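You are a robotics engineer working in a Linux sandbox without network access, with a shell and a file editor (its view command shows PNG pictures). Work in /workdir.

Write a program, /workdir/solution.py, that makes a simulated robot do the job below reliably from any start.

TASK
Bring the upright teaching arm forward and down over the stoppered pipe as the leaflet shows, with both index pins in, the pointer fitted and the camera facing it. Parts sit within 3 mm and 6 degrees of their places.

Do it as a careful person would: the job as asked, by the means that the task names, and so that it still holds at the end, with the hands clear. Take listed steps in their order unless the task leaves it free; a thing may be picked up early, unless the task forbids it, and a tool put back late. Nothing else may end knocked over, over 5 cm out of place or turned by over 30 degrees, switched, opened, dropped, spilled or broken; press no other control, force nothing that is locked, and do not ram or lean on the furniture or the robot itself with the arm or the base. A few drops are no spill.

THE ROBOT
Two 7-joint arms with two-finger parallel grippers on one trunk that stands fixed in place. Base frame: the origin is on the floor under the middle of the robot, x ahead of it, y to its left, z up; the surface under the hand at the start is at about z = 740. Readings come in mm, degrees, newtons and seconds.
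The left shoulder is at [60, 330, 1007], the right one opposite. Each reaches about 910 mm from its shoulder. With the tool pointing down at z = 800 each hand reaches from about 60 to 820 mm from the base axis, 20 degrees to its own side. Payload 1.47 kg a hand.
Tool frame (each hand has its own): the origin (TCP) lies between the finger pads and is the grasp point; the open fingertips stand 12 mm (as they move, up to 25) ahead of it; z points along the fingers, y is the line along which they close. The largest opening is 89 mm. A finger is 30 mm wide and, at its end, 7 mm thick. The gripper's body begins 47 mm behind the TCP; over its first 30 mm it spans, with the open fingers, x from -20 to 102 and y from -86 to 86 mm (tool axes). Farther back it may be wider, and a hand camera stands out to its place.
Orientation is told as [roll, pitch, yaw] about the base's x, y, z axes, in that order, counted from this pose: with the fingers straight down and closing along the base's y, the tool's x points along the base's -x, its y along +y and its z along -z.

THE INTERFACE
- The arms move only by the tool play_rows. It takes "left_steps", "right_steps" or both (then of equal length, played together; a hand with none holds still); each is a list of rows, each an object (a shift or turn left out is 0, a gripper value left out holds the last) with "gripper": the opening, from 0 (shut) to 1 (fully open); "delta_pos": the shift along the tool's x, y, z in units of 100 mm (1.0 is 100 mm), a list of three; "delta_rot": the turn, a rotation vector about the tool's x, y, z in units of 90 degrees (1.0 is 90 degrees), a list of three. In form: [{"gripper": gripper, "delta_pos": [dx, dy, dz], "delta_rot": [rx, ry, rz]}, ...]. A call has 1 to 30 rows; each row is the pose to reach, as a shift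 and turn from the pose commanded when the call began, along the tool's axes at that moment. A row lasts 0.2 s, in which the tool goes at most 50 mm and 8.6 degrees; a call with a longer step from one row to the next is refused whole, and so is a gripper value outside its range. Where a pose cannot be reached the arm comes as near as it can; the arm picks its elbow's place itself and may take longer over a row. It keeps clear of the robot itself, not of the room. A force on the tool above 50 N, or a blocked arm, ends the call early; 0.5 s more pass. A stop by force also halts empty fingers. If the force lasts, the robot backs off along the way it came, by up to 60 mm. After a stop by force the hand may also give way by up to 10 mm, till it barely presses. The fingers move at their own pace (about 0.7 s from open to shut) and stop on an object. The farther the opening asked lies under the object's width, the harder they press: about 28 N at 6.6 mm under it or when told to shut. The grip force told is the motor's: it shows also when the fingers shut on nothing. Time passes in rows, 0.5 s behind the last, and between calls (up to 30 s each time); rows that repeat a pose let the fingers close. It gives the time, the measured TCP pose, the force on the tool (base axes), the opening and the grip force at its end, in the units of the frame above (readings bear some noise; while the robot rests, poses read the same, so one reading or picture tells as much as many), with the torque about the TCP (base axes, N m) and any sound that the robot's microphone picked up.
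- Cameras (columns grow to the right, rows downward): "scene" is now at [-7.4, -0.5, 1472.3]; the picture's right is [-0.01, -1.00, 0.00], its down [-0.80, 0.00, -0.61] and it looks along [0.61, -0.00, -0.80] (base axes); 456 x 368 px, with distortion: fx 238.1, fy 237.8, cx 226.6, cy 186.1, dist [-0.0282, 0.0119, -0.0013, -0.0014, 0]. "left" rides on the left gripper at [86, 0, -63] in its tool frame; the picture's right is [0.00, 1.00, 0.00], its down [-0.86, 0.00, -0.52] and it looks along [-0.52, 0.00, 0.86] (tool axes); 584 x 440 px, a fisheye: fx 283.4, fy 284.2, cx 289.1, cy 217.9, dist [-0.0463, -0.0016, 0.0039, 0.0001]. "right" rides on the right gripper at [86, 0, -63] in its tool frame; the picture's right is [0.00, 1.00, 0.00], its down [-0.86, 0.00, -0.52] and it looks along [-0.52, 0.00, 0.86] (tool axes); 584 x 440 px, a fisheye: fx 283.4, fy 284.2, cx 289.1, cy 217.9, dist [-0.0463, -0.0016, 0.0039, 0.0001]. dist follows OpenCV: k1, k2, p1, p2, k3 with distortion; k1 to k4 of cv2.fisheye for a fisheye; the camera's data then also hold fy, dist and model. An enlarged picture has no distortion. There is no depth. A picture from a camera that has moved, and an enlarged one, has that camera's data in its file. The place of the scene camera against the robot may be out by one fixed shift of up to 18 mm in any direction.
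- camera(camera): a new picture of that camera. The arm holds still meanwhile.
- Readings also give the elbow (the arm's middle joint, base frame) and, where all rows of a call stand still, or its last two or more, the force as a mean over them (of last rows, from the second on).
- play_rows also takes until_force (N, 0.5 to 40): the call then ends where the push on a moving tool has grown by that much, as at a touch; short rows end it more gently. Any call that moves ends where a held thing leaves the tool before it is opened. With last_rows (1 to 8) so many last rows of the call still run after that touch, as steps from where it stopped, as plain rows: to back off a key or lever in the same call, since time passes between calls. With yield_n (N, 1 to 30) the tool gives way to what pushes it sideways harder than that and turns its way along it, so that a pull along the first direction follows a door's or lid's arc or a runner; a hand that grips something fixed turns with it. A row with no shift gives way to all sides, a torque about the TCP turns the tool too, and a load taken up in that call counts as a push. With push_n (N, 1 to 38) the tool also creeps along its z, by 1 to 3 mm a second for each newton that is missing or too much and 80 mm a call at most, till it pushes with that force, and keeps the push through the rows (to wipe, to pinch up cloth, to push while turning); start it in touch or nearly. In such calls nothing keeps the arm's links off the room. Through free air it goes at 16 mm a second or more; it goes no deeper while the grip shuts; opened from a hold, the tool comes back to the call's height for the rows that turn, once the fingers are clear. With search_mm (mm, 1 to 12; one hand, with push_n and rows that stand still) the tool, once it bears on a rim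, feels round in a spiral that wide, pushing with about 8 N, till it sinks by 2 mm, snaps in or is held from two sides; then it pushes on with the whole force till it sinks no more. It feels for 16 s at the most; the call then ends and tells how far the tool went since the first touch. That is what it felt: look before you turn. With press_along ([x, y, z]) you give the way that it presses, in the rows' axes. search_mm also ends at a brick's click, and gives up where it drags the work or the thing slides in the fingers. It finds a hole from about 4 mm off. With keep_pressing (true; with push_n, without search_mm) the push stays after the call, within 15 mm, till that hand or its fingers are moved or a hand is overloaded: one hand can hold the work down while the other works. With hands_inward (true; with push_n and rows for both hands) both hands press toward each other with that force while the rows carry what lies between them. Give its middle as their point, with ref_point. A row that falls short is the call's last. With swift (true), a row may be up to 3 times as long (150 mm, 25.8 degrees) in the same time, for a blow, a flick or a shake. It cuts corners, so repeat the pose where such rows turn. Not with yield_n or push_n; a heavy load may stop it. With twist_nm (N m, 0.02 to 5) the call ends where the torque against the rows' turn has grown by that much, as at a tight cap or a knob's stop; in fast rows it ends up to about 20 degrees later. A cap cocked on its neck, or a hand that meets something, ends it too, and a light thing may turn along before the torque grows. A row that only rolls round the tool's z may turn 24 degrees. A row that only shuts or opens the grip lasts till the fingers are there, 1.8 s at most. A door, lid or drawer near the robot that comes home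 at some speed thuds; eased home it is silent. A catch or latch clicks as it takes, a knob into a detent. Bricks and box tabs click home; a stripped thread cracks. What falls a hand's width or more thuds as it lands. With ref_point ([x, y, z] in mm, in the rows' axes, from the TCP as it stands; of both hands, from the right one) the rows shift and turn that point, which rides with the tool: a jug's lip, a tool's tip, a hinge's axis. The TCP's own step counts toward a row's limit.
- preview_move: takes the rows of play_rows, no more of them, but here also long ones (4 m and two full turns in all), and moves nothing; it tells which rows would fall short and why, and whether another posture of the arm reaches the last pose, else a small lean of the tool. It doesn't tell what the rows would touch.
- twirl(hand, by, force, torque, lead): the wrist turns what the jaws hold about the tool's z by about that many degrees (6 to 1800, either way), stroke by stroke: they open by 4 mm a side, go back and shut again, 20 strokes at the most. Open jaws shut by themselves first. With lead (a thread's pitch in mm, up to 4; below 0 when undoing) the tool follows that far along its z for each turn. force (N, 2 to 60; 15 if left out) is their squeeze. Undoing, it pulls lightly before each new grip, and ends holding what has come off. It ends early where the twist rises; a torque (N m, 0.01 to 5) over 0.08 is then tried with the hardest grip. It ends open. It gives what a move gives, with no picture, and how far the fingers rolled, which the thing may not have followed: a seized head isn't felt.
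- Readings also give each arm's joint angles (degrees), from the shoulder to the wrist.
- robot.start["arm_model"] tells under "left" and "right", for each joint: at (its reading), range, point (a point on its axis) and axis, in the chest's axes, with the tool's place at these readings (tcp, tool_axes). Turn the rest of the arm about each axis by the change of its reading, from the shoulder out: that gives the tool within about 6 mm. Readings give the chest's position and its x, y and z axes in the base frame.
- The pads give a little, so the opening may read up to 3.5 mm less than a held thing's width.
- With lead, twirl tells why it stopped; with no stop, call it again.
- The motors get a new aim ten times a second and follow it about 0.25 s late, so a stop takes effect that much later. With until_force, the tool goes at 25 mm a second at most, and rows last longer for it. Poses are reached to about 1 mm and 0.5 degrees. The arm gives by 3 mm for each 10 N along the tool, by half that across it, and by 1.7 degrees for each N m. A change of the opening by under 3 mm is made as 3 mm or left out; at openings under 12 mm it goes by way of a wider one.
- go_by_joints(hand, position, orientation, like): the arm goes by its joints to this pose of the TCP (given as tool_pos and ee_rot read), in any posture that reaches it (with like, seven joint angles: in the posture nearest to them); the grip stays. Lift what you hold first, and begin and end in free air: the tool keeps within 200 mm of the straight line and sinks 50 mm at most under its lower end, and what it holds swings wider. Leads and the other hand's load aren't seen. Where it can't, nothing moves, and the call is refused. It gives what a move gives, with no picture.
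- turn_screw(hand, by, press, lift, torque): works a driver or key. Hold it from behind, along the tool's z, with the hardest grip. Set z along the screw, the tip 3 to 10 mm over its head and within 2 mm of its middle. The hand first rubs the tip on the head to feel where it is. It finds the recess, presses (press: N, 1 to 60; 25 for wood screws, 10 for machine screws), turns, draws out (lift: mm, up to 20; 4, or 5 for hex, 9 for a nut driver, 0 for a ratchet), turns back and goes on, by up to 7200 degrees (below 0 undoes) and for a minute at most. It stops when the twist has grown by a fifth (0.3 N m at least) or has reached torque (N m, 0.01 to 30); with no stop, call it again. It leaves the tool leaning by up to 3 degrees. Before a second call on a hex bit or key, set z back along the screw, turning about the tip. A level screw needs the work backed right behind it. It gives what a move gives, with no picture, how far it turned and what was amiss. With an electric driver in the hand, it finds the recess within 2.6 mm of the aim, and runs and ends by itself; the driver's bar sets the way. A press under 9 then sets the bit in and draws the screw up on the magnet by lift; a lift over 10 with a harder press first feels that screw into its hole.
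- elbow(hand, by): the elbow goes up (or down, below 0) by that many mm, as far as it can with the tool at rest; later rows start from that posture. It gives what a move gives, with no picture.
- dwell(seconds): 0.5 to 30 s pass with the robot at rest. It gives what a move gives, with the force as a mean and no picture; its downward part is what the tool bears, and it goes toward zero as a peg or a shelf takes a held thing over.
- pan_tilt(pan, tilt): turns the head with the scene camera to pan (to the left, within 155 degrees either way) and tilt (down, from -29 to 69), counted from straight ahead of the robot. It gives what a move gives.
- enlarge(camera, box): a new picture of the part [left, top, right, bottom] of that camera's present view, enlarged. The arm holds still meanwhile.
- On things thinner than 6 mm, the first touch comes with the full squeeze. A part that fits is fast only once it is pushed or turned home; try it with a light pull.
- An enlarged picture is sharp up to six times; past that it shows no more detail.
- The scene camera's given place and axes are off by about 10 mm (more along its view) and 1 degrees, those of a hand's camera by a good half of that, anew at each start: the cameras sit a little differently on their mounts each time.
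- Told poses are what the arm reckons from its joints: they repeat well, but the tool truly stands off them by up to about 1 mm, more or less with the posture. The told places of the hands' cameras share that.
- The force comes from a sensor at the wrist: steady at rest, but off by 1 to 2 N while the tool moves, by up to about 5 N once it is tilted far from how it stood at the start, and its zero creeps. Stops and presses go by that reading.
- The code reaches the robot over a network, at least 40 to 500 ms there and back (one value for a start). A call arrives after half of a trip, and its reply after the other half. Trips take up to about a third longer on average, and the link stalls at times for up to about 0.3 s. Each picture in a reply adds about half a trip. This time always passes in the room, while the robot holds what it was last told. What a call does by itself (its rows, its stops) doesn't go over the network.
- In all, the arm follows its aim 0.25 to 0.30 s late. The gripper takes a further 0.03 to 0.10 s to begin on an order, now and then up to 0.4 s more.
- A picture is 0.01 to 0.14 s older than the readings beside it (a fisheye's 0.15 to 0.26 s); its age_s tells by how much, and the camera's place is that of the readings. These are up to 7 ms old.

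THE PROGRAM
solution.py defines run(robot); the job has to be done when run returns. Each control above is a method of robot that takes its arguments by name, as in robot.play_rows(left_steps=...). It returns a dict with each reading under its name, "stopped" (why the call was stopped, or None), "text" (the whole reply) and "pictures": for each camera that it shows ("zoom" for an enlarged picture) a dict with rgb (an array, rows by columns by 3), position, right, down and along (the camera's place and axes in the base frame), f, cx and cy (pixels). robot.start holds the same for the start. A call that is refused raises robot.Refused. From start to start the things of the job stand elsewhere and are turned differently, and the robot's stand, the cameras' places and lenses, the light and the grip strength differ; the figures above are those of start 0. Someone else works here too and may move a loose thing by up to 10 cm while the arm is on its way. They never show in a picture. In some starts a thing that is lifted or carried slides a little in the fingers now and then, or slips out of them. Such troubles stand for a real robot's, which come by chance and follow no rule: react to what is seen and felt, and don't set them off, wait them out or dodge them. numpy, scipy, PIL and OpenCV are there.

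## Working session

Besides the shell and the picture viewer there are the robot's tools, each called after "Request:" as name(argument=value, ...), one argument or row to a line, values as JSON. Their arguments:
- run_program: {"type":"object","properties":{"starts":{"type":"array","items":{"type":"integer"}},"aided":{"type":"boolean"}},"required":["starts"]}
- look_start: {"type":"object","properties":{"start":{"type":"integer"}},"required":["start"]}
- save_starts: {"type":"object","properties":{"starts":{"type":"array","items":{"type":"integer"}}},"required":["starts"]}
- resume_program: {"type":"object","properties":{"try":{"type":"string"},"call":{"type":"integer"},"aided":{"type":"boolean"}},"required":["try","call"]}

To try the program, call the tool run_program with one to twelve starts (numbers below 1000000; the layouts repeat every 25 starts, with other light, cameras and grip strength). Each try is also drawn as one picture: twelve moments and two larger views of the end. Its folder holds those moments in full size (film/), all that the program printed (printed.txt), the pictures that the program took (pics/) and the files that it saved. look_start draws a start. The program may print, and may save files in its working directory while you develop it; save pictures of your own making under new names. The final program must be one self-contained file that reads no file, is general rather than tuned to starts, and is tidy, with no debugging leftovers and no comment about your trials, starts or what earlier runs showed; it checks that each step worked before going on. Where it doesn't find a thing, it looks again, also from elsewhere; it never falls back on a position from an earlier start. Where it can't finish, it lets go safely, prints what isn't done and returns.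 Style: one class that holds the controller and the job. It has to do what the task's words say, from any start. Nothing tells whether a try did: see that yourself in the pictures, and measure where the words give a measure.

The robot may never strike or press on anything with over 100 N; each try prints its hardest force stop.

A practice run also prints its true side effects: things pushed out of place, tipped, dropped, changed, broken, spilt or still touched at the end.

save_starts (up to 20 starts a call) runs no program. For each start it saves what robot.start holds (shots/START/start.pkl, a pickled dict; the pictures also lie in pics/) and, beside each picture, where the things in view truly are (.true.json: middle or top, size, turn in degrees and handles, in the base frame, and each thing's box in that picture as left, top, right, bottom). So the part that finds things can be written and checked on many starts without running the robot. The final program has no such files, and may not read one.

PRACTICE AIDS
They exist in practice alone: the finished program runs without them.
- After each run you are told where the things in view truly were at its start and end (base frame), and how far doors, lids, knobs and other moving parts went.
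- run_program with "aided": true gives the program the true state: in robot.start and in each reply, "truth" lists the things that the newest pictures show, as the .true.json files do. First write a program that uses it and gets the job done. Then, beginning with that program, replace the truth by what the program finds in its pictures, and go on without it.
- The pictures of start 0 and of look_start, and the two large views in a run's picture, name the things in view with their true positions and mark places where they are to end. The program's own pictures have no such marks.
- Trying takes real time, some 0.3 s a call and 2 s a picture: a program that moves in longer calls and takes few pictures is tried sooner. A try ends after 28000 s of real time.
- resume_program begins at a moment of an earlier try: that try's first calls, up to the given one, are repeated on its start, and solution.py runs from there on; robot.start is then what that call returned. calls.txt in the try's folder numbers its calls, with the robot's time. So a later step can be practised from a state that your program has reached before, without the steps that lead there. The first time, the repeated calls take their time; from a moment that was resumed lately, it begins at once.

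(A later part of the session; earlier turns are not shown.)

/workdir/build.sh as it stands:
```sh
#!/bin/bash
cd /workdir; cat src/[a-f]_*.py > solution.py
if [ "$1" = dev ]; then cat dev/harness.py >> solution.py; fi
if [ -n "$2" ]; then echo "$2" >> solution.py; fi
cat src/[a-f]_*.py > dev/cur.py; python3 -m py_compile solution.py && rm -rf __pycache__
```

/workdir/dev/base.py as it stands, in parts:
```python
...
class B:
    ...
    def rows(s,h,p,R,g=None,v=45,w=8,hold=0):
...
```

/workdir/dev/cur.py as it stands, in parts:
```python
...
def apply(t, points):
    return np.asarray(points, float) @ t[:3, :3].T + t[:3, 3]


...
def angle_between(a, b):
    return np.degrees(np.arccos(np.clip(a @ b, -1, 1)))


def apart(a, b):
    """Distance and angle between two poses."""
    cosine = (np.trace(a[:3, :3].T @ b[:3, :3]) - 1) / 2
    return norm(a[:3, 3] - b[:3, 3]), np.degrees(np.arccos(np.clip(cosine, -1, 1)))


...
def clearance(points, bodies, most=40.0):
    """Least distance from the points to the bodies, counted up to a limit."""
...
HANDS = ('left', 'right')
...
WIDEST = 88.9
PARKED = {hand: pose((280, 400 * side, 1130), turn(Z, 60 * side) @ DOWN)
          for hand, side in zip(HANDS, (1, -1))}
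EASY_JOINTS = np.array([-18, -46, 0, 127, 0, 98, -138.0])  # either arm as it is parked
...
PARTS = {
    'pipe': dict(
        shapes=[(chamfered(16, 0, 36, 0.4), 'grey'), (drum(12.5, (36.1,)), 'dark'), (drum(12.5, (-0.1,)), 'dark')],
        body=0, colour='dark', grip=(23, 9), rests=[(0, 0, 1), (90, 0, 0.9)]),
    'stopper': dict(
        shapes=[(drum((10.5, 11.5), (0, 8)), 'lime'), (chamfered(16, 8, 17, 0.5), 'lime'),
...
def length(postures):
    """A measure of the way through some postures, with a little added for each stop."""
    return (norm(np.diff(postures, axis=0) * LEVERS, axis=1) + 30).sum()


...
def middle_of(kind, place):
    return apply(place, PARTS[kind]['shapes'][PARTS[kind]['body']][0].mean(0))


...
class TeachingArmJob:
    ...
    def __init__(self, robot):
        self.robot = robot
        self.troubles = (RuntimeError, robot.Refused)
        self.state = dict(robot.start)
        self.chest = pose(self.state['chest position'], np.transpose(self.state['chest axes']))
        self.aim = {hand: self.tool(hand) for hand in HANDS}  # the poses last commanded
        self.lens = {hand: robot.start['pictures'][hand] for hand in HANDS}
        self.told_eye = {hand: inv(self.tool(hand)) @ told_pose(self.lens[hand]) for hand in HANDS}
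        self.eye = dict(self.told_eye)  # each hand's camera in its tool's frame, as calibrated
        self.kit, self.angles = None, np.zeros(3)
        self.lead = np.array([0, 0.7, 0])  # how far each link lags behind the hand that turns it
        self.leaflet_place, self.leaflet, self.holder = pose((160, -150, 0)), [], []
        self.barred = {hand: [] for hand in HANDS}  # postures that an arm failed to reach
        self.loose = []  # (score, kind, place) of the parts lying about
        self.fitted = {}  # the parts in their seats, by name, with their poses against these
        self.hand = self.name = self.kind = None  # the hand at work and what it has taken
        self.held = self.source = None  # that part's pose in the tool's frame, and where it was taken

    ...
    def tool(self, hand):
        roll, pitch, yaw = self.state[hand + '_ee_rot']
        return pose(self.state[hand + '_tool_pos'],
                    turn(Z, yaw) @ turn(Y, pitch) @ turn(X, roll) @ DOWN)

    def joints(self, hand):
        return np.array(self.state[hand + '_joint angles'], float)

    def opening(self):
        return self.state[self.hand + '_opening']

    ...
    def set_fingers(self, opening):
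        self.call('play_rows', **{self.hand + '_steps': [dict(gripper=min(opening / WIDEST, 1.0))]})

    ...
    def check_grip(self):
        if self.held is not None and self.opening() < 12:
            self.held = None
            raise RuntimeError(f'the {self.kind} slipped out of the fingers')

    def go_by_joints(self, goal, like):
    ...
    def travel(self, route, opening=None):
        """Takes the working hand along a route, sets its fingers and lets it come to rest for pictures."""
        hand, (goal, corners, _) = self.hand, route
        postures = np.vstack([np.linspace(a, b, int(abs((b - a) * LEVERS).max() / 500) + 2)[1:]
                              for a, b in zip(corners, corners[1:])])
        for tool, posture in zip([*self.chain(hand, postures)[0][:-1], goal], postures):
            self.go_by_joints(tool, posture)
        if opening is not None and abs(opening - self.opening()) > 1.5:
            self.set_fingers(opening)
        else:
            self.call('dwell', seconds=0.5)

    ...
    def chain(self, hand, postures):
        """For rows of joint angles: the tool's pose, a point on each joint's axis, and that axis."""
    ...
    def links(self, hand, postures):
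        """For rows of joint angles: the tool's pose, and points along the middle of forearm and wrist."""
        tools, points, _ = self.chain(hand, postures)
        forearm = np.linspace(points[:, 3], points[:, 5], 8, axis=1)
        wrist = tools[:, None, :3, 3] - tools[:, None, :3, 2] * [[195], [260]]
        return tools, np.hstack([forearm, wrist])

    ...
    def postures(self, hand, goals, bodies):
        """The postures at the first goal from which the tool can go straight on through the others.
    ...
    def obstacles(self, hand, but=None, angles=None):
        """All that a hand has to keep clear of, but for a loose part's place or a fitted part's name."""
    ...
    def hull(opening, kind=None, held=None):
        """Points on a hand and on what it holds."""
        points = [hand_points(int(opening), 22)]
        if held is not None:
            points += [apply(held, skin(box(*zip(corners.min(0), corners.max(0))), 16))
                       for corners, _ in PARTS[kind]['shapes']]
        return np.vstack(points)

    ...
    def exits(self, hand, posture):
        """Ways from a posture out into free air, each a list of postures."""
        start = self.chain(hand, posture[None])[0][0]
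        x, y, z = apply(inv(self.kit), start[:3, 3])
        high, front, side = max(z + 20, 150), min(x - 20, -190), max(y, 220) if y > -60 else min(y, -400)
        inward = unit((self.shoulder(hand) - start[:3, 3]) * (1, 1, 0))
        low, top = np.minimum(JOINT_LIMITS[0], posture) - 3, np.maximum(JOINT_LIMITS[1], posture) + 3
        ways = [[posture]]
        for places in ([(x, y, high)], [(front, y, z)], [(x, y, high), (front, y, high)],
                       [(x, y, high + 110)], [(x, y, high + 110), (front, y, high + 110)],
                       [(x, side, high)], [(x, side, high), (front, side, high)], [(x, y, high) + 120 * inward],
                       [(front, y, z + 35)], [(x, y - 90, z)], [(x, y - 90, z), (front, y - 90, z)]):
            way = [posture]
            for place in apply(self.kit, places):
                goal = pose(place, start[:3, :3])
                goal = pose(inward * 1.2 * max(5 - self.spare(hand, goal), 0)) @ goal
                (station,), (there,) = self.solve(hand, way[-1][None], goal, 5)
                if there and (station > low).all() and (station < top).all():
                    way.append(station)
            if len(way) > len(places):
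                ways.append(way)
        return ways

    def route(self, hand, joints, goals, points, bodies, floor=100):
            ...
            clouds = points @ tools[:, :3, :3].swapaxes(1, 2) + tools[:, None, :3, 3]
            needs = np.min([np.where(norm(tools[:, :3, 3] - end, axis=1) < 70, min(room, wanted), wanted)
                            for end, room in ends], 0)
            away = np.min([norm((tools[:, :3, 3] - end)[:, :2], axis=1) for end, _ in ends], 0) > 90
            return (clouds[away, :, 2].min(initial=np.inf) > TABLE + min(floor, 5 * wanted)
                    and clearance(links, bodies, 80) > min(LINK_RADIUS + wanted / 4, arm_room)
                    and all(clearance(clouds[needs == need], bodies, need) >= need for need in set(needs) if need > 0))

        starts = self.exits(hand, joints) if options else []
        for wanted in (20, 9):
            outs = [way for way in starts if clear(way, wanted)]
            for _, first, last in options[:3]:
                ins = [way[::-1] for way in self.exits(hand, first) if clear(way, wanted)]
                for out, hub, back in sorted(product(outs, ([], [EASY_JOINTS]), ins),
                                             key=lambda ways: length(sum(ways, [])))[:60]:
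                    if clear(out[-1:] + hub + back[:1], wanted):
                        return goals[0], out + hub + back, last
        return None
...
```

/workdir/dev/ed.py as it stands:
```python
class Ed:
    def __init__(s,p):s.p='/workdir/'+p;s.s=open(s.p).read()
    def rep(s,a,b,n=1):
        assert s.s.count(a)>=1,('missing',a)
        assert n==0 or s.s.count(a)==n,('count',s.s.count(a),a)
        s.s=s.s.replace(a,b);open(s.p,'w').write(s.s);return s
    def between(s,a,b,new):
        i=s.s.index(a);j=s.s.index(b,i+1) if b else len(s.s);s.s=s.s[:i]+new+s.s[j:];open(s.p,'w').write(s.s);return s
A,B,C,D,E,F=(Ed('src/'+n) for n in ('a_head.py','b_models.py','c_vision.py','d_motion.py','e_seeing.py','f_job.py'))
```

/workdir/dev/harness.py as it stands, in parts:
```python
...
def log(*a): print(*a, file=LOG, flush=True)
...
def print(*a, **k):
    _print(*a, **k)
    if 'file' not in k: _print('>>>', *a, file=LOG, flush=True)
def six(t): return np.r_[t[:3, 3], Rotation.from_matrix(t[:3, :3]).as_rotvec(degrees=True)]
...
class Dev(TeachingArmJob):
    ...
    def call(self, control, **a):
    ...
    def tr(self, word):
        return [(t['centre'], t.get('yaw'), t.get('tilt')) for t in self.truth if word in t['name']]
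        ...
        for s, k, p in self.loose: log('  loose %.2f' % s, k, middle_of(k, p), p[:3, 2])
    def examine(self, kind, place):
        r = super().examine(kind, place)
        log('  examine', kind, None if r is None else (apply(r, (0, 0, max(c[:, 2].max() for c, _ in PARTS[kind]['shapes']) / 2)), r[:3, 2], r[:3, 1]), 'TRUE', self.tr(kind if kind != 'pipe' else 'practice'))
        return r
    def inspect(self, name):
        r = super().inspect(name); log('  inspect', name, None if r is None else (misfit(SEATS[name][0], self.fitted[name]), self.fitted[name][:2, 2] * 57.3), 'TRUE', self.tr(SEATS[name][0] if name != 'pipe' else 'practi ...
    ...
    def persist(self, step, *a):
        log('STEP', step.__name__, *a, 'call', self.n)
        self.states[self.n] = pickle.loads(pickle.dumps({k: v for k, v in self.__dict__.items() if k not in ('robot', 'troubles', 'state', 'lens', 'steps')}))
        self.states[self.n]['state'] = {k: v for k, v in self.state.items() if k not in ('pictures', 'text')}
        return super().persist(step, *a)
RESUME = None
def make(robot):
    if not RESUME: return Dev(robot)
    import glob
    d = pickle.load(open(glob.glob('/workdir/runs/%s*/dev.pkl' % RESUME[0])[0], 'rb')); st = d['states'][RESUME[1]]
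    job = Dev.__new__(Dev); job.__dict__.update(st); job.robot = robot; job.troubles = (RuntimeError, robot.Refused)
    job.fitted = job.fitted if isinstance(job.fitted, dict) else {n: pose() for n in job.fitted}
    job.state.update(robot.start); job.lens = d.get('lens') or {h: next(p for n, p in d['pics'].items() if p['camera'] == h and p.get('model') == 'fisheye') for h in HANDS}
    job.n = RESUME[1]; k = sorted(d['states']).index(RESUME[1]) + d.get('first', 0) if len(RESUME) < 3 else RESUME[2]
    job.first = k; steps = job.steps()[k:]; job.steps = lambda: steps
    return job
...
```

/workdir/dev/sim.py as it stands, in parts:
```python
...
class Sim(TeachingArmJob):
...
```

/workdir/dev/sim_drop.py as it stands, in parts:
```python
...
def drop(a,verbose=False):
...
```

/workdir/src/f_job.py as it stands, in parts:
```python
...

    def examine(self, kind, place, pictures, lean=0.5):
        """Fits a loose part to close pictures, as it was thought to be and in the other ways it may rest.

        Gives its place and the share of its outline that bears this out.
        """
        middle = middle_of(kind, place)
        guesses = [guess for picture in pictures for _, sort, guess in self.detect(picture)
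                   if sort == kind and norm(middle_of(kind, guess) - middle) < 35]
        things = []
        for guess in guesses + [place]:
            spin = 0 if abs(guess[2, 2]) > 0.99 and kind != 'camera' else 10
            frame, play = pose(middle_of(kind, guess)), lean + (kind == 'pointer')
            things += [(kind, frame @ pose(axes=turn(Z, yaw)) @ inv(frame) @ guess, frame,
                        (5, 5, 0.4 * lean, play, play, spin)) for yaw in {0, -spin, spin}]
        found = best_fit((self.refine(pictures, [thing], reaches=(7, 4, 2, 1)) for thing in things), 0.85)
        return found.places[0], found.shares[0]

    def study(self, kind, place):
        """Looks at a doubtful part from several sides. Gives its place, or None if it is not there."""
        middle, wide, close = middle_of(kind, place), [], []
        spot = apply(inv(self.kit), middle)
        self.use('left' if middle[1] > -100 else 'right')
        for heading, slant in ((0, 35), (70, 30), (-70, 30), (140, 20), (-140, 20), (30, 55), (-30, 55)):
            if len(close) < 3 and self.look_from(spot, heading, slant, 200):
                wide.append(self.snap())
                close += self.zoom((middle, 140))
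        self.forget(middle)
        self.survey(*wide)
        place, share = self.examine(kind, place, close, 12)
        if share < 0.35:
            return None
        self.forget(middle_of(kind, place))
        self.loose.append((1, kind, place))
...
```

```bash
cd /workdir && export OMP_NUM_THREADS=1; python3 - <<'X'
import sys;sys.argv=['x']
exec(open('/workdir/dev/sim_drop.py').read().split("if __name__=='__main__':\n    if sys.argv[1]=='v':print(drop")[0])
_p=Sim.park
def park(s):
    try:_p(s)
    except RuntimeError:
        h=s.hand;b=s.obstacles(h);q=s.joints(h);pts=s.hull(s.opening())
        print(q,[(round(c),a) for c,a,_ in s.postures(h,[PARKED[h]],b)][:4])
        for w in s.exits(h,q):
            P=np.linspace(w[-1],EASY_JOINTS,12);t,l=s.links(h,P)
            print(len(w),t[0][:3,3],[round(clearance(apply(x,pts),b)) for x in t],[round(clearance(x,b,99)) for x in l])
        raise
Sim.park=park
drop(('stopper',33))
X
```

```text
[ 76.  35.  -9.  97. -33.  49. -74.] [(-170, array([  36.,  -55.,  -25.,  126.,  -21.,  106., -105.])), (-180, array([   1.,  -47.,  -10.,  127.,   -7.,   99., -127.])), (-175, array([ -27.,  -46.,    5.,  127.,    4.,   99., -143.])), (-139, array([ -58.,  -51.,   20.,  126.,   16.,  102., -162.]))]
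1 [ 370. -194.  821.] [40, 40, 40, 40, 40, 40, 40, 40, 40, 40, 40, 40] [64, 52, 99, 99, 99, 99, 99, 99, 99, 99, 99, 99]
2 [ 370. -194.  890.] [40, 40, 40, 40, 40, 40, 40, 40, 40, 40, 40, 40] [17, 53, 99, 99, 99, 99, 99, 99, 99, 99, 99, 99]
2 [ 350. -194.  821.] [40, 40, 40, 40, 40, 40, 40, 40, 40, 40, 40, 40] [64, 36, 99, 99, 99, 99, 99, 99, 99, 99, 99, 99]
3 [ 350. -194.  890.] [40, 40, 40, 40, 40, 40, 40, 40, 40, 40, 40, 40] [27, 36, 99, 99, 99, 99, 99, 99, 99, 99, 99, 99]
2 [ 370. -194. 1000.] [0, 40, 40, 40, 40, 40, 40, 40, 40, 40, 40, 40] [8, 54, 99, 99, 99, 99, 99, 99, 99, 99, 99, 99]
3 [ 350. -194. 1000.] [0, 36, 40, 40, 40, 40, 40, 40, 40, 40, 40, 40] [18, 39, 99, 99, 99, 99, 99, 99, 99, 99, 99, 99]
2 [ 357. -318.  890.] [40, 40, 40, 40, 40, 38, 40, 40, 40, 40, 40, 40] [0, 3, 99, 99, 99, 99, 99, 99, 99, 99, 99, 99]
3 [ 340. -323.  890.] [30, 35, 40, 40, 40, 39, 40, 40, 40, 40, 40, 40] [0, 0, 95, 99, 99, 99, 99, 99, 99, 99, 99, 99]
2 [309. -91. 890.] [40, 40, 40, 40, 40, 40, 40, 40, 40, 40, 40, 40] [86, 99, 99, 99, 99, 99, 99, 99, 99, 99, 99, 99]
2 [ 350. -194.  856.] [40, 40, 40, 40, 40, 40, 40, 40, 40, 40, 40, 40] [29, 36, 99, 99, 99, 99, 99, 99, 99, 99, 99, 99]
2 [ 370. -284.  821.] [40, 40, 40, 40, 40, 25, 40, 40, 40, 40, 40, 40] [54, 24, 99, 99, 99, 99, 99, 99, 99, 99, 99, 99]
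3 [ 350. -284.  821.] [40, 40, 40, 40, 40, 26, 40, 40, 40, 40, 40, 40] [59, 7, 99, 99, 99, 99, 99, 99, 99, 99, 99, 99]
```

```bash
cd /workdir && export OMP_NUM_THREADS=1; python3 - <<'X'
exec(open('dev/ed.py').read())
D.rep("""        self.barred = {hand: [] for hand in HANDS}  # postures that an arm failed to reach
""","""        self.barred = {hand: [] for hand in HANDS}  # postures that an arm failed to reach
        self.trail = {hand: [] for hand in HANDS}  # the postures by which it came, the latest first
""")
D.rep("""            self.go_by_joints(tool, posture)
        if opening""","""            self.go_by_joints(tool, posture)
        self.trail[hand] = corners[::-1]
        if opening""")
D.rep("""        starts = self.exits(hand, joints) if options else []
""","""        if not options:
            return None
        starts = self.exits(hand, joints) + [[joints] + self.trail[hand][:count] for count in (2, 3, 4)]
""")
D.rep("[(front, y, z + 35)], [(x, y - 90, z)], [(x, y - 90, z), (front, y - 90, z)]):","[(front, y, z + 35)], [(x, y + 90, z)], [(x, y - 90, z)], [(x, y - 90, z), (front, y - 90, z)]):")
H=Ed('dev/harness.py')
H.between("    def examine(self","    def inspect(self","""    def examine(self, kind, place, pictures, lean=0.5):
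        r, share = super().examine(kind, place, pictures, lean)
        log('  examine', kind, 'share %.2f' % share, 'pics', [p['n'] for p in pictures], apply(r, (0, 0, max(c[:, 2].max() for c, _ in PARTS[kind]['shapes']) / 2)), 'tilt %.0f' % angle_between(r[:3, 2], Z), r[:2, 2], 'TRUE', self.tr(kind if kind != 'pipe' else 'practice'))
        return r, share
    def study(self, kind, place):
        log('  study', kind, middle_of(kind, place)); return super().study(kind, place)
    def survey(self, *pictures):
        super().survey(*pictures)
        if len(pictures) < 5: log('  survey', [p['n'] for p in pictures], *('%s%.2f%s/%.0f' % (k[:3], s, middle_of(k, p).round().astype(int).tolist(), angle_between(p[:3, 2], Z)) for s, k, p in self.loose), 'TRUE', self.kind and self.tr(self.kind if self.kind != 'pipe' else 'practice'))
    def put_down(self):
        super().put_down(); log('  put down', self.kind, middle_of(*self.loose[-1][1:]), 'tilt %.0f' % angle_between(self.loose[-1][2][:3, 2], Z))
    def travel(self, route, opening=None):
        if self.held is None or DROPS.get(self.name, 0) <= 0 or (self.aim[self.hand] @ self.held)[2, 3] > 1100 or RNG.random() < 0.15: return super().travel(route, opening)
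        DROPS[self.name] -= 1; hand, (goal, corners, _) = self.hand, route
        way = np.vstack([np.linspace(a, b, int(length([a, b]) / 10) + 2)[1:] for a, b in zip(corners, corners[1:])])
        tools = self.chain(hand, way)[0]; k = int(RNG.integers(0, len(way)))
        for c in corners[1:]:
            i = np.argmin(abs(way - c).sum(1))
            if i < k: self.go_by_joints(tools[i], way[i])
        self.go_by_joints(tools[k], way[k]); pace = RNG.uniform(15, 40); path = []
        for t in tools[k + 1:]:
            d, a = apart(t, path[-1] if path else tools[k])
            if d > pace or a > 5: path.append(t)
        path = (path + [path[-1] if path else tools[k]] * 4)[:4]; rows = []; log('  DROP', self.name, 'from', (tools[k] @ self.held)[:3, 3], 'pace %.0f' % pace)
        for i, t in enumerate(path):
            c = six(inv(self.aim[hand]) @ t); rows.append(dict(delta_pos=(c[:3] / 100).tolist(), delta_rot=(c[3:] / 90).tolist()))
            if i >= 1: rows[-1]['gripper'] = (self.opening() + 10) / WIDEST
        try: self.call('play_rows', **{hand + '_steps': rows})
        except self.robot.Refused: self.set_fingers(self.opening() + 10)
        self.aim[hand] = self.tool(hand); self.set_fingers(0); self.check_grip(); self.held = None
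        raise RuntimeError('forced drop left the part in the fingers')
""")
H.rep("""        return super().persist(step, *a)
RESUME = None""","""        if not DROPS: return super().persist(step, *a)
        try: return super().persist(step, *a)
        except self.troubles as e:
            print('STEP FAILED', a, e)
            if self.held is not None or a in (('pipe',), ()): raise
RESUME = None; DROPS = {}; RNG = np.random.default_rng()""")
H.rep("    job.fitted = job.fitted if","    job.__dict__.setdefault('trail', {h: [] for h in HANDS}); job.fitted = job.fitted if")
X
cat dev/brief.py; ./build.sh dev "DROPS={'pipe':2,'stopper':3,'shoulder pin':1,'elbow pin':2,'pointer':2,'camera':2}"; python3 dev/sim_drop.py 33 34 stopper
```

```text
# brief.py RUN...: one line per step
import sys,glob,re
for pat in sys.argv[1:]:
  for f in sorted(glob.glob(f'/workdir/runs/{pat}*/log.txt')):
    print('==',f.split('/')[-2]);out=''
    for l in open(f):
        l=re.sub(r'\s+',' ',l.replace('array','').replace('(','').replace(')','')).strip().replace('[ ','[').replace(' ]',']').replace('. ',' ').replace('.]',']').replace(',','')
        if l.startswith('STEP'):
            w=l.split();out+=('\n' if w[1]!='swing' or w[2]=='0' else ' ')+''.join(x[:4] for x in w[2 if w[1]=='install' else 1:-2])+'@'+w[-1]+':'
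        elif l.startswith('>>>'):out+=' !!'+l[4:90].replace('Trying again: ','')
        elif l.startswith('pick'):
            m=re.search(r"'(\w)\w+' \[.*\] (\S+) (\S+) (\S+)",l);out+=' P%s(t%s a%s o%s)'%m.groups() if m else ' Pnone'
        elif l.startswith('examine') and 'None' in l[:22]:out+=' gone'
        elif l.startswith('inspect'):
            m=re.search(r'\[(.*?)\]',l);out+=' Inone' if 'None' in l[:28] else ' I[%s]'%m.group(1)
        elif l.startswith('fit'):
            sh=[float(v) for v in re.search(r'share \[(.*?)\]',l).group(1).split()]
            if ' measure' in l:
                a=re.search(r'kit \[.*?\] \[(.*?)\]',l).group(1);t=re.search(r'TRUE \[(.*?)\]',l).group(1)
                out+=' M[%s|%s]'%(a,t.replace('.0',''))+('s%.0f'%min(sh) if min(sh)<55 else '')
            elif ' sight' in l and sh[0]<50:out+=' s%.0f'%sh[0]
        elif l.startswith('#'):
            n=l.split()[0]
            if 'push_n' in l:out+=' SEARCH'+n
            elif 'the force on the tool changed' in l:out+=' T'+n
            elif 'stopped' in l or 'short' in l:out+=' STOP'+n
        elif 'REFUSED' in l:out+=' REFUSED'
        elif l.startswith('loose'):out+=' %s%s'%(l.split()[2][:4],l.split()[1][1:])
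        elif 'Error' in l:out+=' '+l
    print(out.strip())
stopper/33 p180/0 (-114,-169) ax[0.0, 0.0] 10s stop:l60 down stop:l-20 | OK 
```

Request:
run_program(
  starts=[32,61,26,29],
  aided=true,
)

```text
start 32: the simulator could not run this start; take another

start 61: the program ran to its end; ended at 2621 s after 1238 calls; force stops 0; side effects: none; picture: runs/028_start61/film.png
truly, at the start (base frame, mm): index pin middle [565.0, 245.0, 748.0], turned -76.0 degrees; index pin middle [475.0, 96.0, 748.0], turned -97.0 degrees; practice pipe middle [425.0, 275.0, 758.0], turned -34.0 degrees; pipe stopper middle [687.0, 410.0, 748.0], turned 34.0 degrees; mast camera middle [403.0, -139.0, 775.0], turned -131.0 degrees; teach pointer middle [561.0, -174.0, 797.0], turned -128.0 degrees; teaching wrist middle [627.0, 160.0, 1039.0], turned to -0.0 degrees (shut -10.0, open 95.0); teaching forearm middle [657.0, 160.0, 973.0], turned to -0.0 degrees (shut -10.0, open 95.0); teaching upper arm middle [628.0, 160.0, 896.0], turned to -0.0 degrees (shut -10.0, open 55.0); tool holder middle [587.0, -194.0, 754.0], turned -128.0 degrees; arm leaflet middle [839.0, 47.0, 873.0], turned -96.0 degrees
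truly, at the end (base frame, mm): index pin middle [634.0, 61.0, 895.0], turned -90.0 degrees; index pin middle [600.0, 141.0, 845.0], turned -90.0 degrees; practice pipe middle [623.0, -4.0, 770.0], turned -82.0 degrees; pipe stopper middle [701.0, -151.0, 748.0], turned -149.0 degrees; mast camera middle [668.0, -54.0, 787.0], turned -90.0 degrees; teach pointer middle [623.0, -5.0, 853.0], turned -91.0 degrees; yellow hose plug middle [468.0, -509.0, 747.0], turned 90.0 degrees
truly, parts that move: teaching wrist turns from -10 (shut) to 95 (open) degrees: -0 at the start, -0.1 to 70.7 on the way, 69.3 at the end; teaching forearm turns from -10 (shut) to 95 (open) degrees: -0 at the start, -0 to 71.2 on the way, 69.9 at the end; teaching upper arm turns from -10 (shut) to 55 (open) degrees: -0 at the start, -0 to 41.5 on the way, 40.2 at the end
Trying again: the pipe slipped out of the fingers.
Trying again: the pipe slipped out of the fingers.
Trying again: the stopper slipped out of the fingers.
Trying again: the stopper slipped out of the fingers.
Trying again: the stopper could not be picked up.
Trying again: the stopper could not be picked up.
Trying again: the stopper could not be picked up.
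STEP FAILED ('stopper',) the stopper could not be picked up
Trying again: the pin slipped out of the fingers.
Trying again: the pin slipped out of the fingers.
Trying again: the pin slipped out of the fingers.
Trying again: the pointer slipped out of the fingers.
Trying again: the pointer slipped out of the fingers.
Trying again: the camera slipped out of the fingers.
Trying again: the camera slipped out of the fingers.
The teaching arm is set up.
real 2061s, robot 2621s, 1238 calls

start 26: the program did not end by itself; ended at 1276 s after 684 calls; force stops 0; side effects: none; picture: runs/028_start26/film.png
truly, at the start (base frame, mm): index pin middle [474.0, 78.0, 748.0], turned -52.0 degrees; index pin middle [462.0, -7.0, 748.0], turned -89.0 degrees; practice pipe middle [462.0, 190.0, 758.0], turned 160.0 degrees; pipe stopper middle [663.0, 286.0, 748.0], turned 131.0 degrees; mast camera middle [604.0, -164.0, 752.0], turned 142.0 degrees; teach pointer middle [439.0, -132.0, 797.0], turned -125.0 degrees; teaching wrist middle [627.0, 160.0, 1039.0], turned to -0.0 degrees (shut -10.0, open 95.0); teaching forearm middle [657.0, 160.0, 973.0], turned to -0.0 degrees (shut -10.0, open 95.0); teaching upper arm middle [628.0, 160.0, 896.0], turned to -0.0 degrees (shut -10.0, open 55.0); tool holder middle [466.0, -151.0, 754.0], turned -125.0 degrees
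truly, at the end (base frame, mm): index pin middle [474.0, 78.0, 748.0], turned -53.0 degrees; index pin middle [462.0, -7.0, 748.0], turned -89.0 degrees; practice pipe middle [623.0, -5.0, 770.0], turned 69.0 degrees; pipe stopper middle [622.0, 2.0, 796.0], turned -165.0 degrees; mast camera middle [604.0, -164.0, 752.0], turned 142.0 degrees; teach pointer middle [439.0, -132.0, 797.0], turned -125.0 degrees; teaching upper arm middle [628.0, 160.0, 896.0], turned to -0.0 degrees (shut -10.0, open 55.0); arm leaflet middle [865.0, 37.0, 873.0], turned -90.0 degrees; tool holder middle [466.0, -151.0, 754.0], turned -125.0 degrees; yellow hose plug middle [468.0, -509.0, 747.0], turned 90.0 degrees
truly, parts that move: teaching wrist turns from -10 (shut) to 95 (open) degrees: -0 at the start, -0 to -0 on the way, -0 at the end; teaching forearm turns from -10 (shut) to 95 (open) degrees: -0 at the start, -0 to -0 on the way, -0 at the end; teaching upper arm turns from -10 (shut) to 55 (open) degrees: -0 at the start, -0 to -0 on the way, -0 at the end
Trying again: the pipe slipped out of the fingers.
Trying again: the pipe slipped out of the fingers.
Trying again: the stopper slipped out of the fingers.
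Trying again: the stopper slipped out of the fingers.
The stopper is not in its seat.
Trying again: the stopper could not be picked up.
Trying again: the stopper could not be picked up.

start 29: the program ran to its end; ended at 749 s after 425 calls; force stops 0; side effects: ta pipe on the floor; picture: runs/028_start29/film.png
truly, at the start (base frame, mm): index pin middle [470.0, 94.0, 748.0], turned -104.0 degrees; index pin middle [498.0, 149.0, 748.0], turned -75.0 degrees; practice pipe middle [743.0, 239.0, 758.0], turned 9.0 degrees; pipe stopper middle [521.0, 260.0, 748.0], turned -2.0 degrees; mast camera middle [678.0, -209.0, 752.0], turned -3.0 degrees; teach pointer middle [530.0, -140.0, 797.0], turned -115.0 degrees; teaching wrist middle [627.0, 160.0, 1039.0], turned to -0.0 degrees (shut -10.0, open 95.0); teaching forearm middle [657.0, 160.0, 973.0], turned to -0.0 degrees (shut -10.0, open 95.0); teaching upper arm middle [628.0, 160.0, 896.0], turned to -0.0 degrees (shut -10.0, open 55.0); tool holder middle [560.0, -154.0, 754.0], turned -115.0 degrees
truly, at the end (base frame, mm): index pin middle [470.0, 94.0, 748.0], turned -104.0 degrees; index pin middle [498.0, 149.0, 748.0], turned -75.0 degrees; practice pipe middle [869.0, -511.0, 15.0], turned 76.0 degrees; pipe stopper middle [521.0, 260.0, 748.0], turned -2.0 degrees; mast camera middle [678.0, -209.0, 752.0], turned -3.0 degrees; teach pointer middle [530.0, -140.0, 797.0], turned -115.0 degrees; teaching wrist middle [627.0, 160.0, 1039.0], turned to -0.0 degrees (shut -10.0, open 95.0); yellow hose plug middle [468.0, -509.0, 747.0], turned 90.0 degrees
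truly, parts that move: teaching wrist turns from -10 (shut) to 95 (open) degrees: -0 at the start, -0 to -0 on the way, -0 at the end; teaching forearm turns from -10 (shut) to 95 (open) degrees: -0 at the start, -0 to -0 on the way, -0 at the end; teaching upper arm turns from -10 (shut) to 55 (open) degrees: -0 at the start, -0 to -0 on the way, -0 at the end
Trying again: the pipe slipped out of the fingers.
Trying again: the pipe was not found.
Trying again: the pipe was not found.
Trying again: the pipe was not found.
Trying again: the pipe was not found.
STEP FAILED ('pipe',) the pipe was not found
Giving up: the pipe was not found. Not done: pipe, stopper, upper arm, forearm, wrist, joint angles, shoulder pin, elbow pin, joint angles, pointer, joint angles, camera.
real 326s, robot 749s, 425 calls
```

```bash
cd /workdir; ls runs/028*; cat > dev/rec.sh <<'X'
#!/bin/bash
# rec.sh RUN [FROM] [TO] [WIDTH]: recovery summary
f=$(ls /workdir/runs/$1*/log.txt | head -1)
awk -v a="${2:-STEP}" -v b="$3" 'index($0,a){on=1} b!="" && on && index($0,b){exit} on' $f | grep -E "^STEP|DROP|>>>|examine [a-z]|study|pick|put down|inspect [a-z]|survey|stopped|REFUSED|Error|push_n" | sed -E 's/ +/ /g; s/\[ /[/g; s/ J \[[^]]*\]//; s/array//g; s/np.float64//g; s/[()]//g; s/\.0\b//g; s/stopped in row ([0-9]+) [a-z ]+: the force on the tool changed.*/TOUCH\1/; s/.until_force.: /uf/; s/, / /g; s/\.( |\])/\1/g; s/-0( |\])/0\1/g' | cut -c1-${4:-200}
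X
chmod +x dev/rec.sh; dev/rec.sh 028_start61 STEP "STEP swing" | grep -v survey | head -70
```

```text
runs/028_start26:
calls.txt
film
film.png
log.txt
pics
printed.txt
solution.py

runs/028_start29:
calls.txt
dev.pkl
film
film.png
log.txt
pics
printed.txt
solution.py

runs/028_start32:
log.txt
pics
printed.txt
solution.py

runs/028_start61:
calls.txt
dev.pkl
film
film.png
log.txt
pics
printed.txt
solution.py
STEP prepare call 0
STEP install pipe call 59
 pick pipe 'left' [1 0 0] 0 0 54 1.5s
 examine pipe share 0.84 pics [63] [424.4 275.4 758.4] tilt 0 [0 0] TRUE [[425 275 758] -34 0]
 DROP pipe from [476.8 -11.7 785.8] pace 22
>>> Trying again: the pipe slipped out of the fingers.
 pick pipe 'left' [0 1 0] 0 0 54 0.8s
 examine pipe share 0.60 pics [79] [499.6 -14.3 758.5] tilt 0 [0 0] TRUE [[500 -14 758] -32 0]
 DROP pipe from [569.8 -16.8 789.4] pace 22
>>> Trying again: the pipe slipped out of the fingers.
 pick pipe 'left' [0 1 0] 0 0 54 0.8s
 examine pipe share 0.68 pics [93] [478.3 17.6 756.3] tilt 90 [0.7 -0.7] TRUE [[478 18 755] -137 90]
 pick pipe 'right' [0.7 0.7 0 ] 60 -4 37.99999923557882 1.1s
 examine pipe share 0.63 pics [101] [478.6 18 756.3] tilt 89 [0.7 -0.7] TRUE [[478 18 755] -137 90]
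 #117 t210 pl r 9 {uf4} [609.9 4.1 788.9] [-1 -35 -30] F [-0.3 -0.9 0.2] op 31.9 TOUCH9
 inspect pipe [-0.2 0.2 0.1] [-0.5 0.3] TRUE [[623 -5 770] -82 0] [0 0 0]
STEP install stopper call 121
 pick stopper 'left' [-0.9 0.5 0 ] 0 0 53.824700651784745 6.6s
 examine stopper share 0.92 pics [129] [686.4 410.1 748.9] tilt 0 [0 0] TRUE [[687 410 748] 34 0]
 DROP stopper from [621.4 -3.5 811.7] pace 27
>>> Trying again: the stopper slipped out of the fingers.
 pick stopper 'left' [-0.5 0.9 0 ] 0 4 37.824700651784745 2.2s
 examine stopper share 0.89 pics [145] [629.1 -63.9 760.9] tilt 0 [0 0] TRUE [[629 -64 760] 19 0]
 DROP stopper from [624.6 -11.5 810 ] pace 20
>>> Trying again: the stopper slipped out of the fingers.
 pick stopper 'left' [0.7 0.7 0 ] 0 0 53.60602689904441 2.4s
 examine stopper share 0.44 pics [160] [634.8 -36.3 765.8] tilt 55 [-0.6 0.6] TRUE [[626 -13 797] 20 0]
 study stopper [656.2 -17.5 764.9]
 examine stopper share 0.13 pics [166 170 176] [648.7 -15.1 770.1] tilt 94 [0.9 -0.5] TRUE [[626 -13 797] 20 0]
 pick stopper 'left' [0.7 0.7 0 ] 0 0 53.60602689904441 2.5s
 examine stopper share 0.47 pics [185] [634.4 -35.7 765.8] tilt 55 [-0.3 0.8] TRUE [[626 -13 797] 20 0]
 study stopper [655 -23.3 764.9]
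 examine stopper share 0.23 pics [190 194 200] [653.3 -11.5 767.5] tilt 81 [1 0] TRUE [[626 -13 797] 20 0]
 pick stopper 'left' [-0.7 -0.7 0 ] 0 8 38 1.8s
 examine stopper share 0.07 pics [208] [647.8 -18.8 768.3] tilt 90 [0.8 -0.6] TRUE [[626 -13 797] 20 0]
 study stopper [650.9 -19.9 768.3]
 examine stopper share 0.18 pics [212 216 222] [652.9 -12.2 767.8] tilt 83 [1 0] TRUE [[626 -13 797] 20 0]
 pick stopper 'left' [0.7 0.7 0 ] 0 0 53.60602689904441 2.4s
 examine stopper share 0.49 pics [231] [634.6 -36.5 765.8] tilt 55 [-0.1 0.8] TRUE [[626 -13 797] 20 0]
 study stopper [653.4 -21.4 764.9]
 examine stopper share 0.23 pics [236 240 246] [653.3 -11.8 767.8] tilt 80 [1 0] TRUE [[626 -13 797] 20 0]
 pick stopper 'left' [-0.9 -0.5 0 ] 0 12 42 0.5s
 examine stopper share 0.00 pics [254] [650.6 -18.4 765.8] tilt 55 [0.4 -0.7] TRUE [[626 -13 797] 20 0]
 study stopper [652.2 -21.3 768.1]
 examine stopper share 0.23 pics [258 262 268] [653.1 -12 766.9] tilt 82 [1 0] TRUE [[626 -13 797] 20 0]
 pick stopper 'left' [0.7 0.7 0 ] 0 0 53.60602689904441 2.2s
 examine stopper share 0.49 pics [277] [634.4 -36.3 765.8] tilt 55 [-0.1 0.8] TRUE [[626 -13 797] 20 0]
 study stopper [654 -21.3 764.9]
 examine stopper share 0.22 pics [282 286 292] [653.1 -11.6 767.4] tilt 81 [1 0] TRUE [[626 -13 797] 20 0]
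 pick stopper 'left' [-0.9 -0.5 0 ] 0 12 42 0.6s
 examine stopper share 0.02 pics [300] [654.6 -21.3 765.8] tilt 55 [0.5 -0.6] TRUE [[626 -13 797] 20 0]
 study stopper [651.2 -21.8 768.1]
 examine stopper share 0.21 pics [304 308 314] [652.7 -11.9 768.3] tilt 80 [1 0] TRUE [[626 -13 797] 20 0]
 pick stopper 'left' [0.7 0.7 0 ] 0 0 53.60602689904441 2.8s
 examine stopper share 0.44 pics [323] [634.7 -36.6 765.8] tilt 55 [-0.2 0.8] TRUE [[626 -13 797] 20 0]
 study stopper [653.5 -21.1 764.9]
 examine stopper share 0.22 pics [328 332 338] [653.2 -11.7 767.6] tilt 80 [1 0] TRUE [[626 -13 797] 20 0]
>>> Trying again: the stopper could not be picked up.
 pick stopper 'left' [-0.9 -0.5 0 ] 0 12 42 1.7s
 examine stopper share 0.10 pics [346] [655 -18.8 768.3] tilt 90 [0.7 -0.7] TRUE [[626 -13 797] 20 0]
 study stopper [651.9 -21.4 768.3]
 examine stopper share 0.22 pics [350 354 360] [653.1 -12 767 ] tilt 82 [1 0] TRUE [[626 -13 797] 20 0]
 pick stopper 'left' [-0.7 -0.7 0 ] 0 4 38 1.8s
 examine stopper share 0.10 pics [368] [656.1 -19.7 768.3] tilt 90 [0.5 -0.9] TRUE [[626 -13 797] 20 0]
 study stopper [651.5 -21.3 768.3]
 examine stopper share 0.22 pics [372 376 382] [652.9 -11.6 767.9] tilt 82 [1 0] TRUE [[626 -13 797] 20 0]
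 pick stopper 'left' [-0.9 -0.5 0 ] 0 12 42 0.6s
 examine stopper share 0.02 pics [390] [655 -18.7 765.8] tilt 55 [0.5 -0.6] TRUE [[626 -13 797] 20 0]
 study stopper [652.1 -21 768.1]
 examine stopper share 0.22 pics [394 398 404] [652.9 -11.7 767.3] tilt 83 [1 0] TRUE [[626 -13 797] 20 0]
```

```bash
cd /workdir && dev/rec.sh 028_start29 | head -8; grep -A8 DROP runs/028_start29/log.txt | cut -c1-200 | head -12; tail -3 runs/028_start26/printed.txt; dev/rec.sh 028_start26 | grep -v survey | head -50
```

```text
STEP prepare call 0
STEP install pipe call 59
 pick pipe 'left' [1 0 0] 0 0 54 2.7s
 examine pipe share 0.84 pics [62] [743.5 239.7 757.8] tilt 0 [0 0] TRUE [[743 239 758] 9 0]
 DROP pipe from [704.9 239.1 969.9] pace 34
>>> Trying again: the pipe slipped out of the fingers.
 survey [77] poi0.74[531 -140 838]/0 pin0.73[484 145 748]/90 pin0.72[457 97 748]/90 cam0.59[704 -206 751]/90 sto0.79[520 260 752]/0 TRUE [[869 -511 15] 76 90]
 survey [80] poi0.74[531 -140 838]/0 pin0.73[484 145 748]/90 pin0.72[457 97 748]/90 cam0.59[704 -206 751]/90 sto0.79[520 260 752]/0 TRUE [[869 -511 15] 76 90]
  DROP pipe from [704.9 239.1 969.9] pace 34
  #70 t125 pl l 4  [ 574.4  227.5 1039.2] [ -0.  -1. -91.] F [ 0.1  0.1 -0.5] op 41.4 J [8, 9, 3, 94, 1, 77, 100]   heard: thud, thud, thud, thud
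  #71 t126 pl l 1  [ 574.4  227.4 1039.1] [ -0.  -1. -91.] F [ 0.   0.  -0.4] op 0.0 J [8, 9, 3, 94, 1, 77, 100]   heard: thud
>>> Trying again: the pipe slipped out of the fingers.
  #72 t128 go l 0  [ 575.2  315.9 1038.6] [ -0.  -1. -91.] F [ 0.2  0.  -0.2] op 0.0 J [2, 7, -1, 96, 1, 76, 90] dJ0  
  #73 t133 go l 0  [ 552.9  267.4 1054.8] [  3.  -1. 135.] F [ 0.5  0.1 -0.2] op 0.0 J [0, 6, 7, 95, 1, 82, -38] dJ5  
  #74 t136 go l 0  [ 525.1  222.7 1071.8] [ 0.  6. -0.] F [ 0.2  0.  -0.1] op 0.0 J [-2, 5, 15, 93, 0, 88, -167] dJ10  
  #75 t138 go l 0  [524.5 222.4 941.9] [0. 6. 0.] F [0.2 0.1 0.3] op 0.0 J [7, 7, 6, 111, 0, 67, -168] dJ0  
  #76 t140 pl l 1  [524.6 222.5 942.1] [ 0.  6. -0.] F [ 0.3  0.2 -0.2] op 88.9 J [7, 7, 6, 112, 0, 67, -168]   
The stopper is not in its seat.
Trying again: the stopper could not be picked up.
Trying again: the stopper could not be picked up.
STEP prepare call 0
STEP install pipe call 62
 pick pipe 'left' [1 0 0] 0 0 54 1.0s
 examine pipe share 0.86 pics [66] [461.9 191 758.1] tilt 0 [0 0] TRUE [[462 190 758] 160 0]
 DROP pipe from [557.3 -14.4 786.9] pace 39
>>> Trying again: the pipe slipped out of the fingers.
 pick pipe 'left' [0.3 -1  0 ] -20 0 54.00000000000001 1.3s
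 examine pipe share 0.67 pics [84] [563 -21 767.9] tilt 90 [0.9 0.3] TRUE [[563 -21 767] 111 90]
 DROP pipe from [383.7 156.8 794.4] pace 28
>>> Trying again: the pipe slipped out of the fingers.
 pick pipe 'left' [-1 0 0] -15 0 54 3.1s
 examine pipe share 0.74 pics [103] [323.4 162.1 756 ] tilt 90 [0.4 0.9] TRUE [[323 162 755] 155 90]
 pick pipe 'left' [-0.9 0.4 0 ] 60 0 53.99999999793762 1.1s
 examine pipe share 0.79 pics [108] [322.8 162 756 ] tilt 90 [0.4 0.9] TRUE [[323 162 755] 155 90]
 #123 t225 pl l 9 {uf4} [607.2 -9.4 792.2] [0 -30 15] F [1.8 -0.7 0.1] op 32 TOUCH6
 #124 t230 pl l 4 {'push_n': 6} [607.8 -9 786.7] [0 -31 15] F [2.2 -0.4 0.6] op 32 stopped in row 4 left hand: it sank and bears again or is held from two sides; the commanded pose is now the measured
 inspect pipe [-0.1 -0.1 -0.4] [0.5 0.1] TRUE [[623 -5 770] 69 0] [0 0 0]
STEP install stopper call 128
 pick stopper 'left' [-0.3 1  0 ] 0 0 53.95614511214637 2.4s
 examine stopper share 0.92 pics [136] [662.1 286.6 748.6] tilt 0 [0 0] TRUE [[663 286 748] 131 0]
 #142 t264 go l 0 [596.2 288.3 880.5] [-1 -1 14] F [0.5 -0.2 2.5] op 0 dJ11 stopped left hand: the held thing left the tool; the commanded pose is now the measured one 
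>>> Trying again: the stopper slipped out of the fingers.
 pick stopper 'left' [0.9 0.5 0 ] 0 12 41.824700651784745 4.5s
 examine stopper share 0.90 pics [151] [649.2 249.3 748.6] tilt 0 [0 0] TRUE [[650 249 748] 149 0]
 DROP stopper from [461.1 29.5 816.8] pace 23
>>> Trying again: the stopper slipped out of the fingers.
 pick stopper 'left' [-0.9 0.5 0 ] 0 0 53.824700651784745 2.2s
 examine stopper share 0.54 pics [167] [445.8 42.4 748.5] tilt 180 [0 0] TRUE [[446 42 748] -159 180]
 study stopper [443.9 41.2 752.6]
 examine stopper share 0.79 pics [171 175 180] [445.6 42 741.3] tilt 1 [0 0] TRUE [[446 42 748] -159 180]
 pick stopper 'left' [1 0 0] 0 0 54.12855017171282 3.0s
 examine stopper share 0.77 pics [183] [445.8 42 741.3] tilt 1 [0 0] TRUE [[446 42 748] -159 180]
 #196 t373 pl l 12 {uf4} [620 -12.2 817.2] [1 28 -90] F [1.7 -0.7 1.1] op 32 TOUCH12
>>> The stopper is not in its seat.
 inspect stopper None TRUE [[622 2 796] -165 180] [0 0 0]
 pick stopper 'left' [0.7 -0.7 0 ] 0 0 54 0.5s
 examine stopper share 0.00 pics [214] [645.7 10.5 765.5] tilt 55 [0.6 0.6] TRUE [[622 2 796] -165 180]
 study stopper [648 12.8 767.8]
 examine stopper share 0.16 pics [220 224 229] [623.6 26.3 755 ] tilt 7 [-0.1 0.1] TRUE [[622 2 796] -165 180]
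 pick stopper 'right' [1  0.3 0 ] 20 12 42 0.8s
 examine stopper share 0.04 pics [245] [622.7 24.9 765.5] tilt 55 [-0.1 0.8] TRUE [[622 2 796] -165 180]
 study stopper [621.9 26.5 767.8]
 examine stopper share 0.16 pics [255 259 264] [631.1 28.3 753.4] tilt 174 [-0.1 -0.1] TRUE [[622 2 796] -165 180]
 pick stopper 'left' [1 0 0] 20 0 54 0.5s
 examine stopper share 0.08 pics [276] [630.5 24.4 765.5] tilt 55 [0 0.8] TRUE [[622 2 796] -165 180]
 study stopper [627.5 25.2 767.8]
 examine stopper share 0.17 pics [281 285 290] [628.1 21.5 757.8] tilt 9 [0 0.2] TRUE [[622 2 796] -165 180]
 pick stopper 'left' [1 0 0] 20 0 54 0.5s
 examine stopper share 0.07 pics [302] [626.6 23.4 765.5] tilt 55 [0.1 0.8] TRUE [[622 2 796] -165 180]
 study stopper [626.2 24.8 767.8]
```

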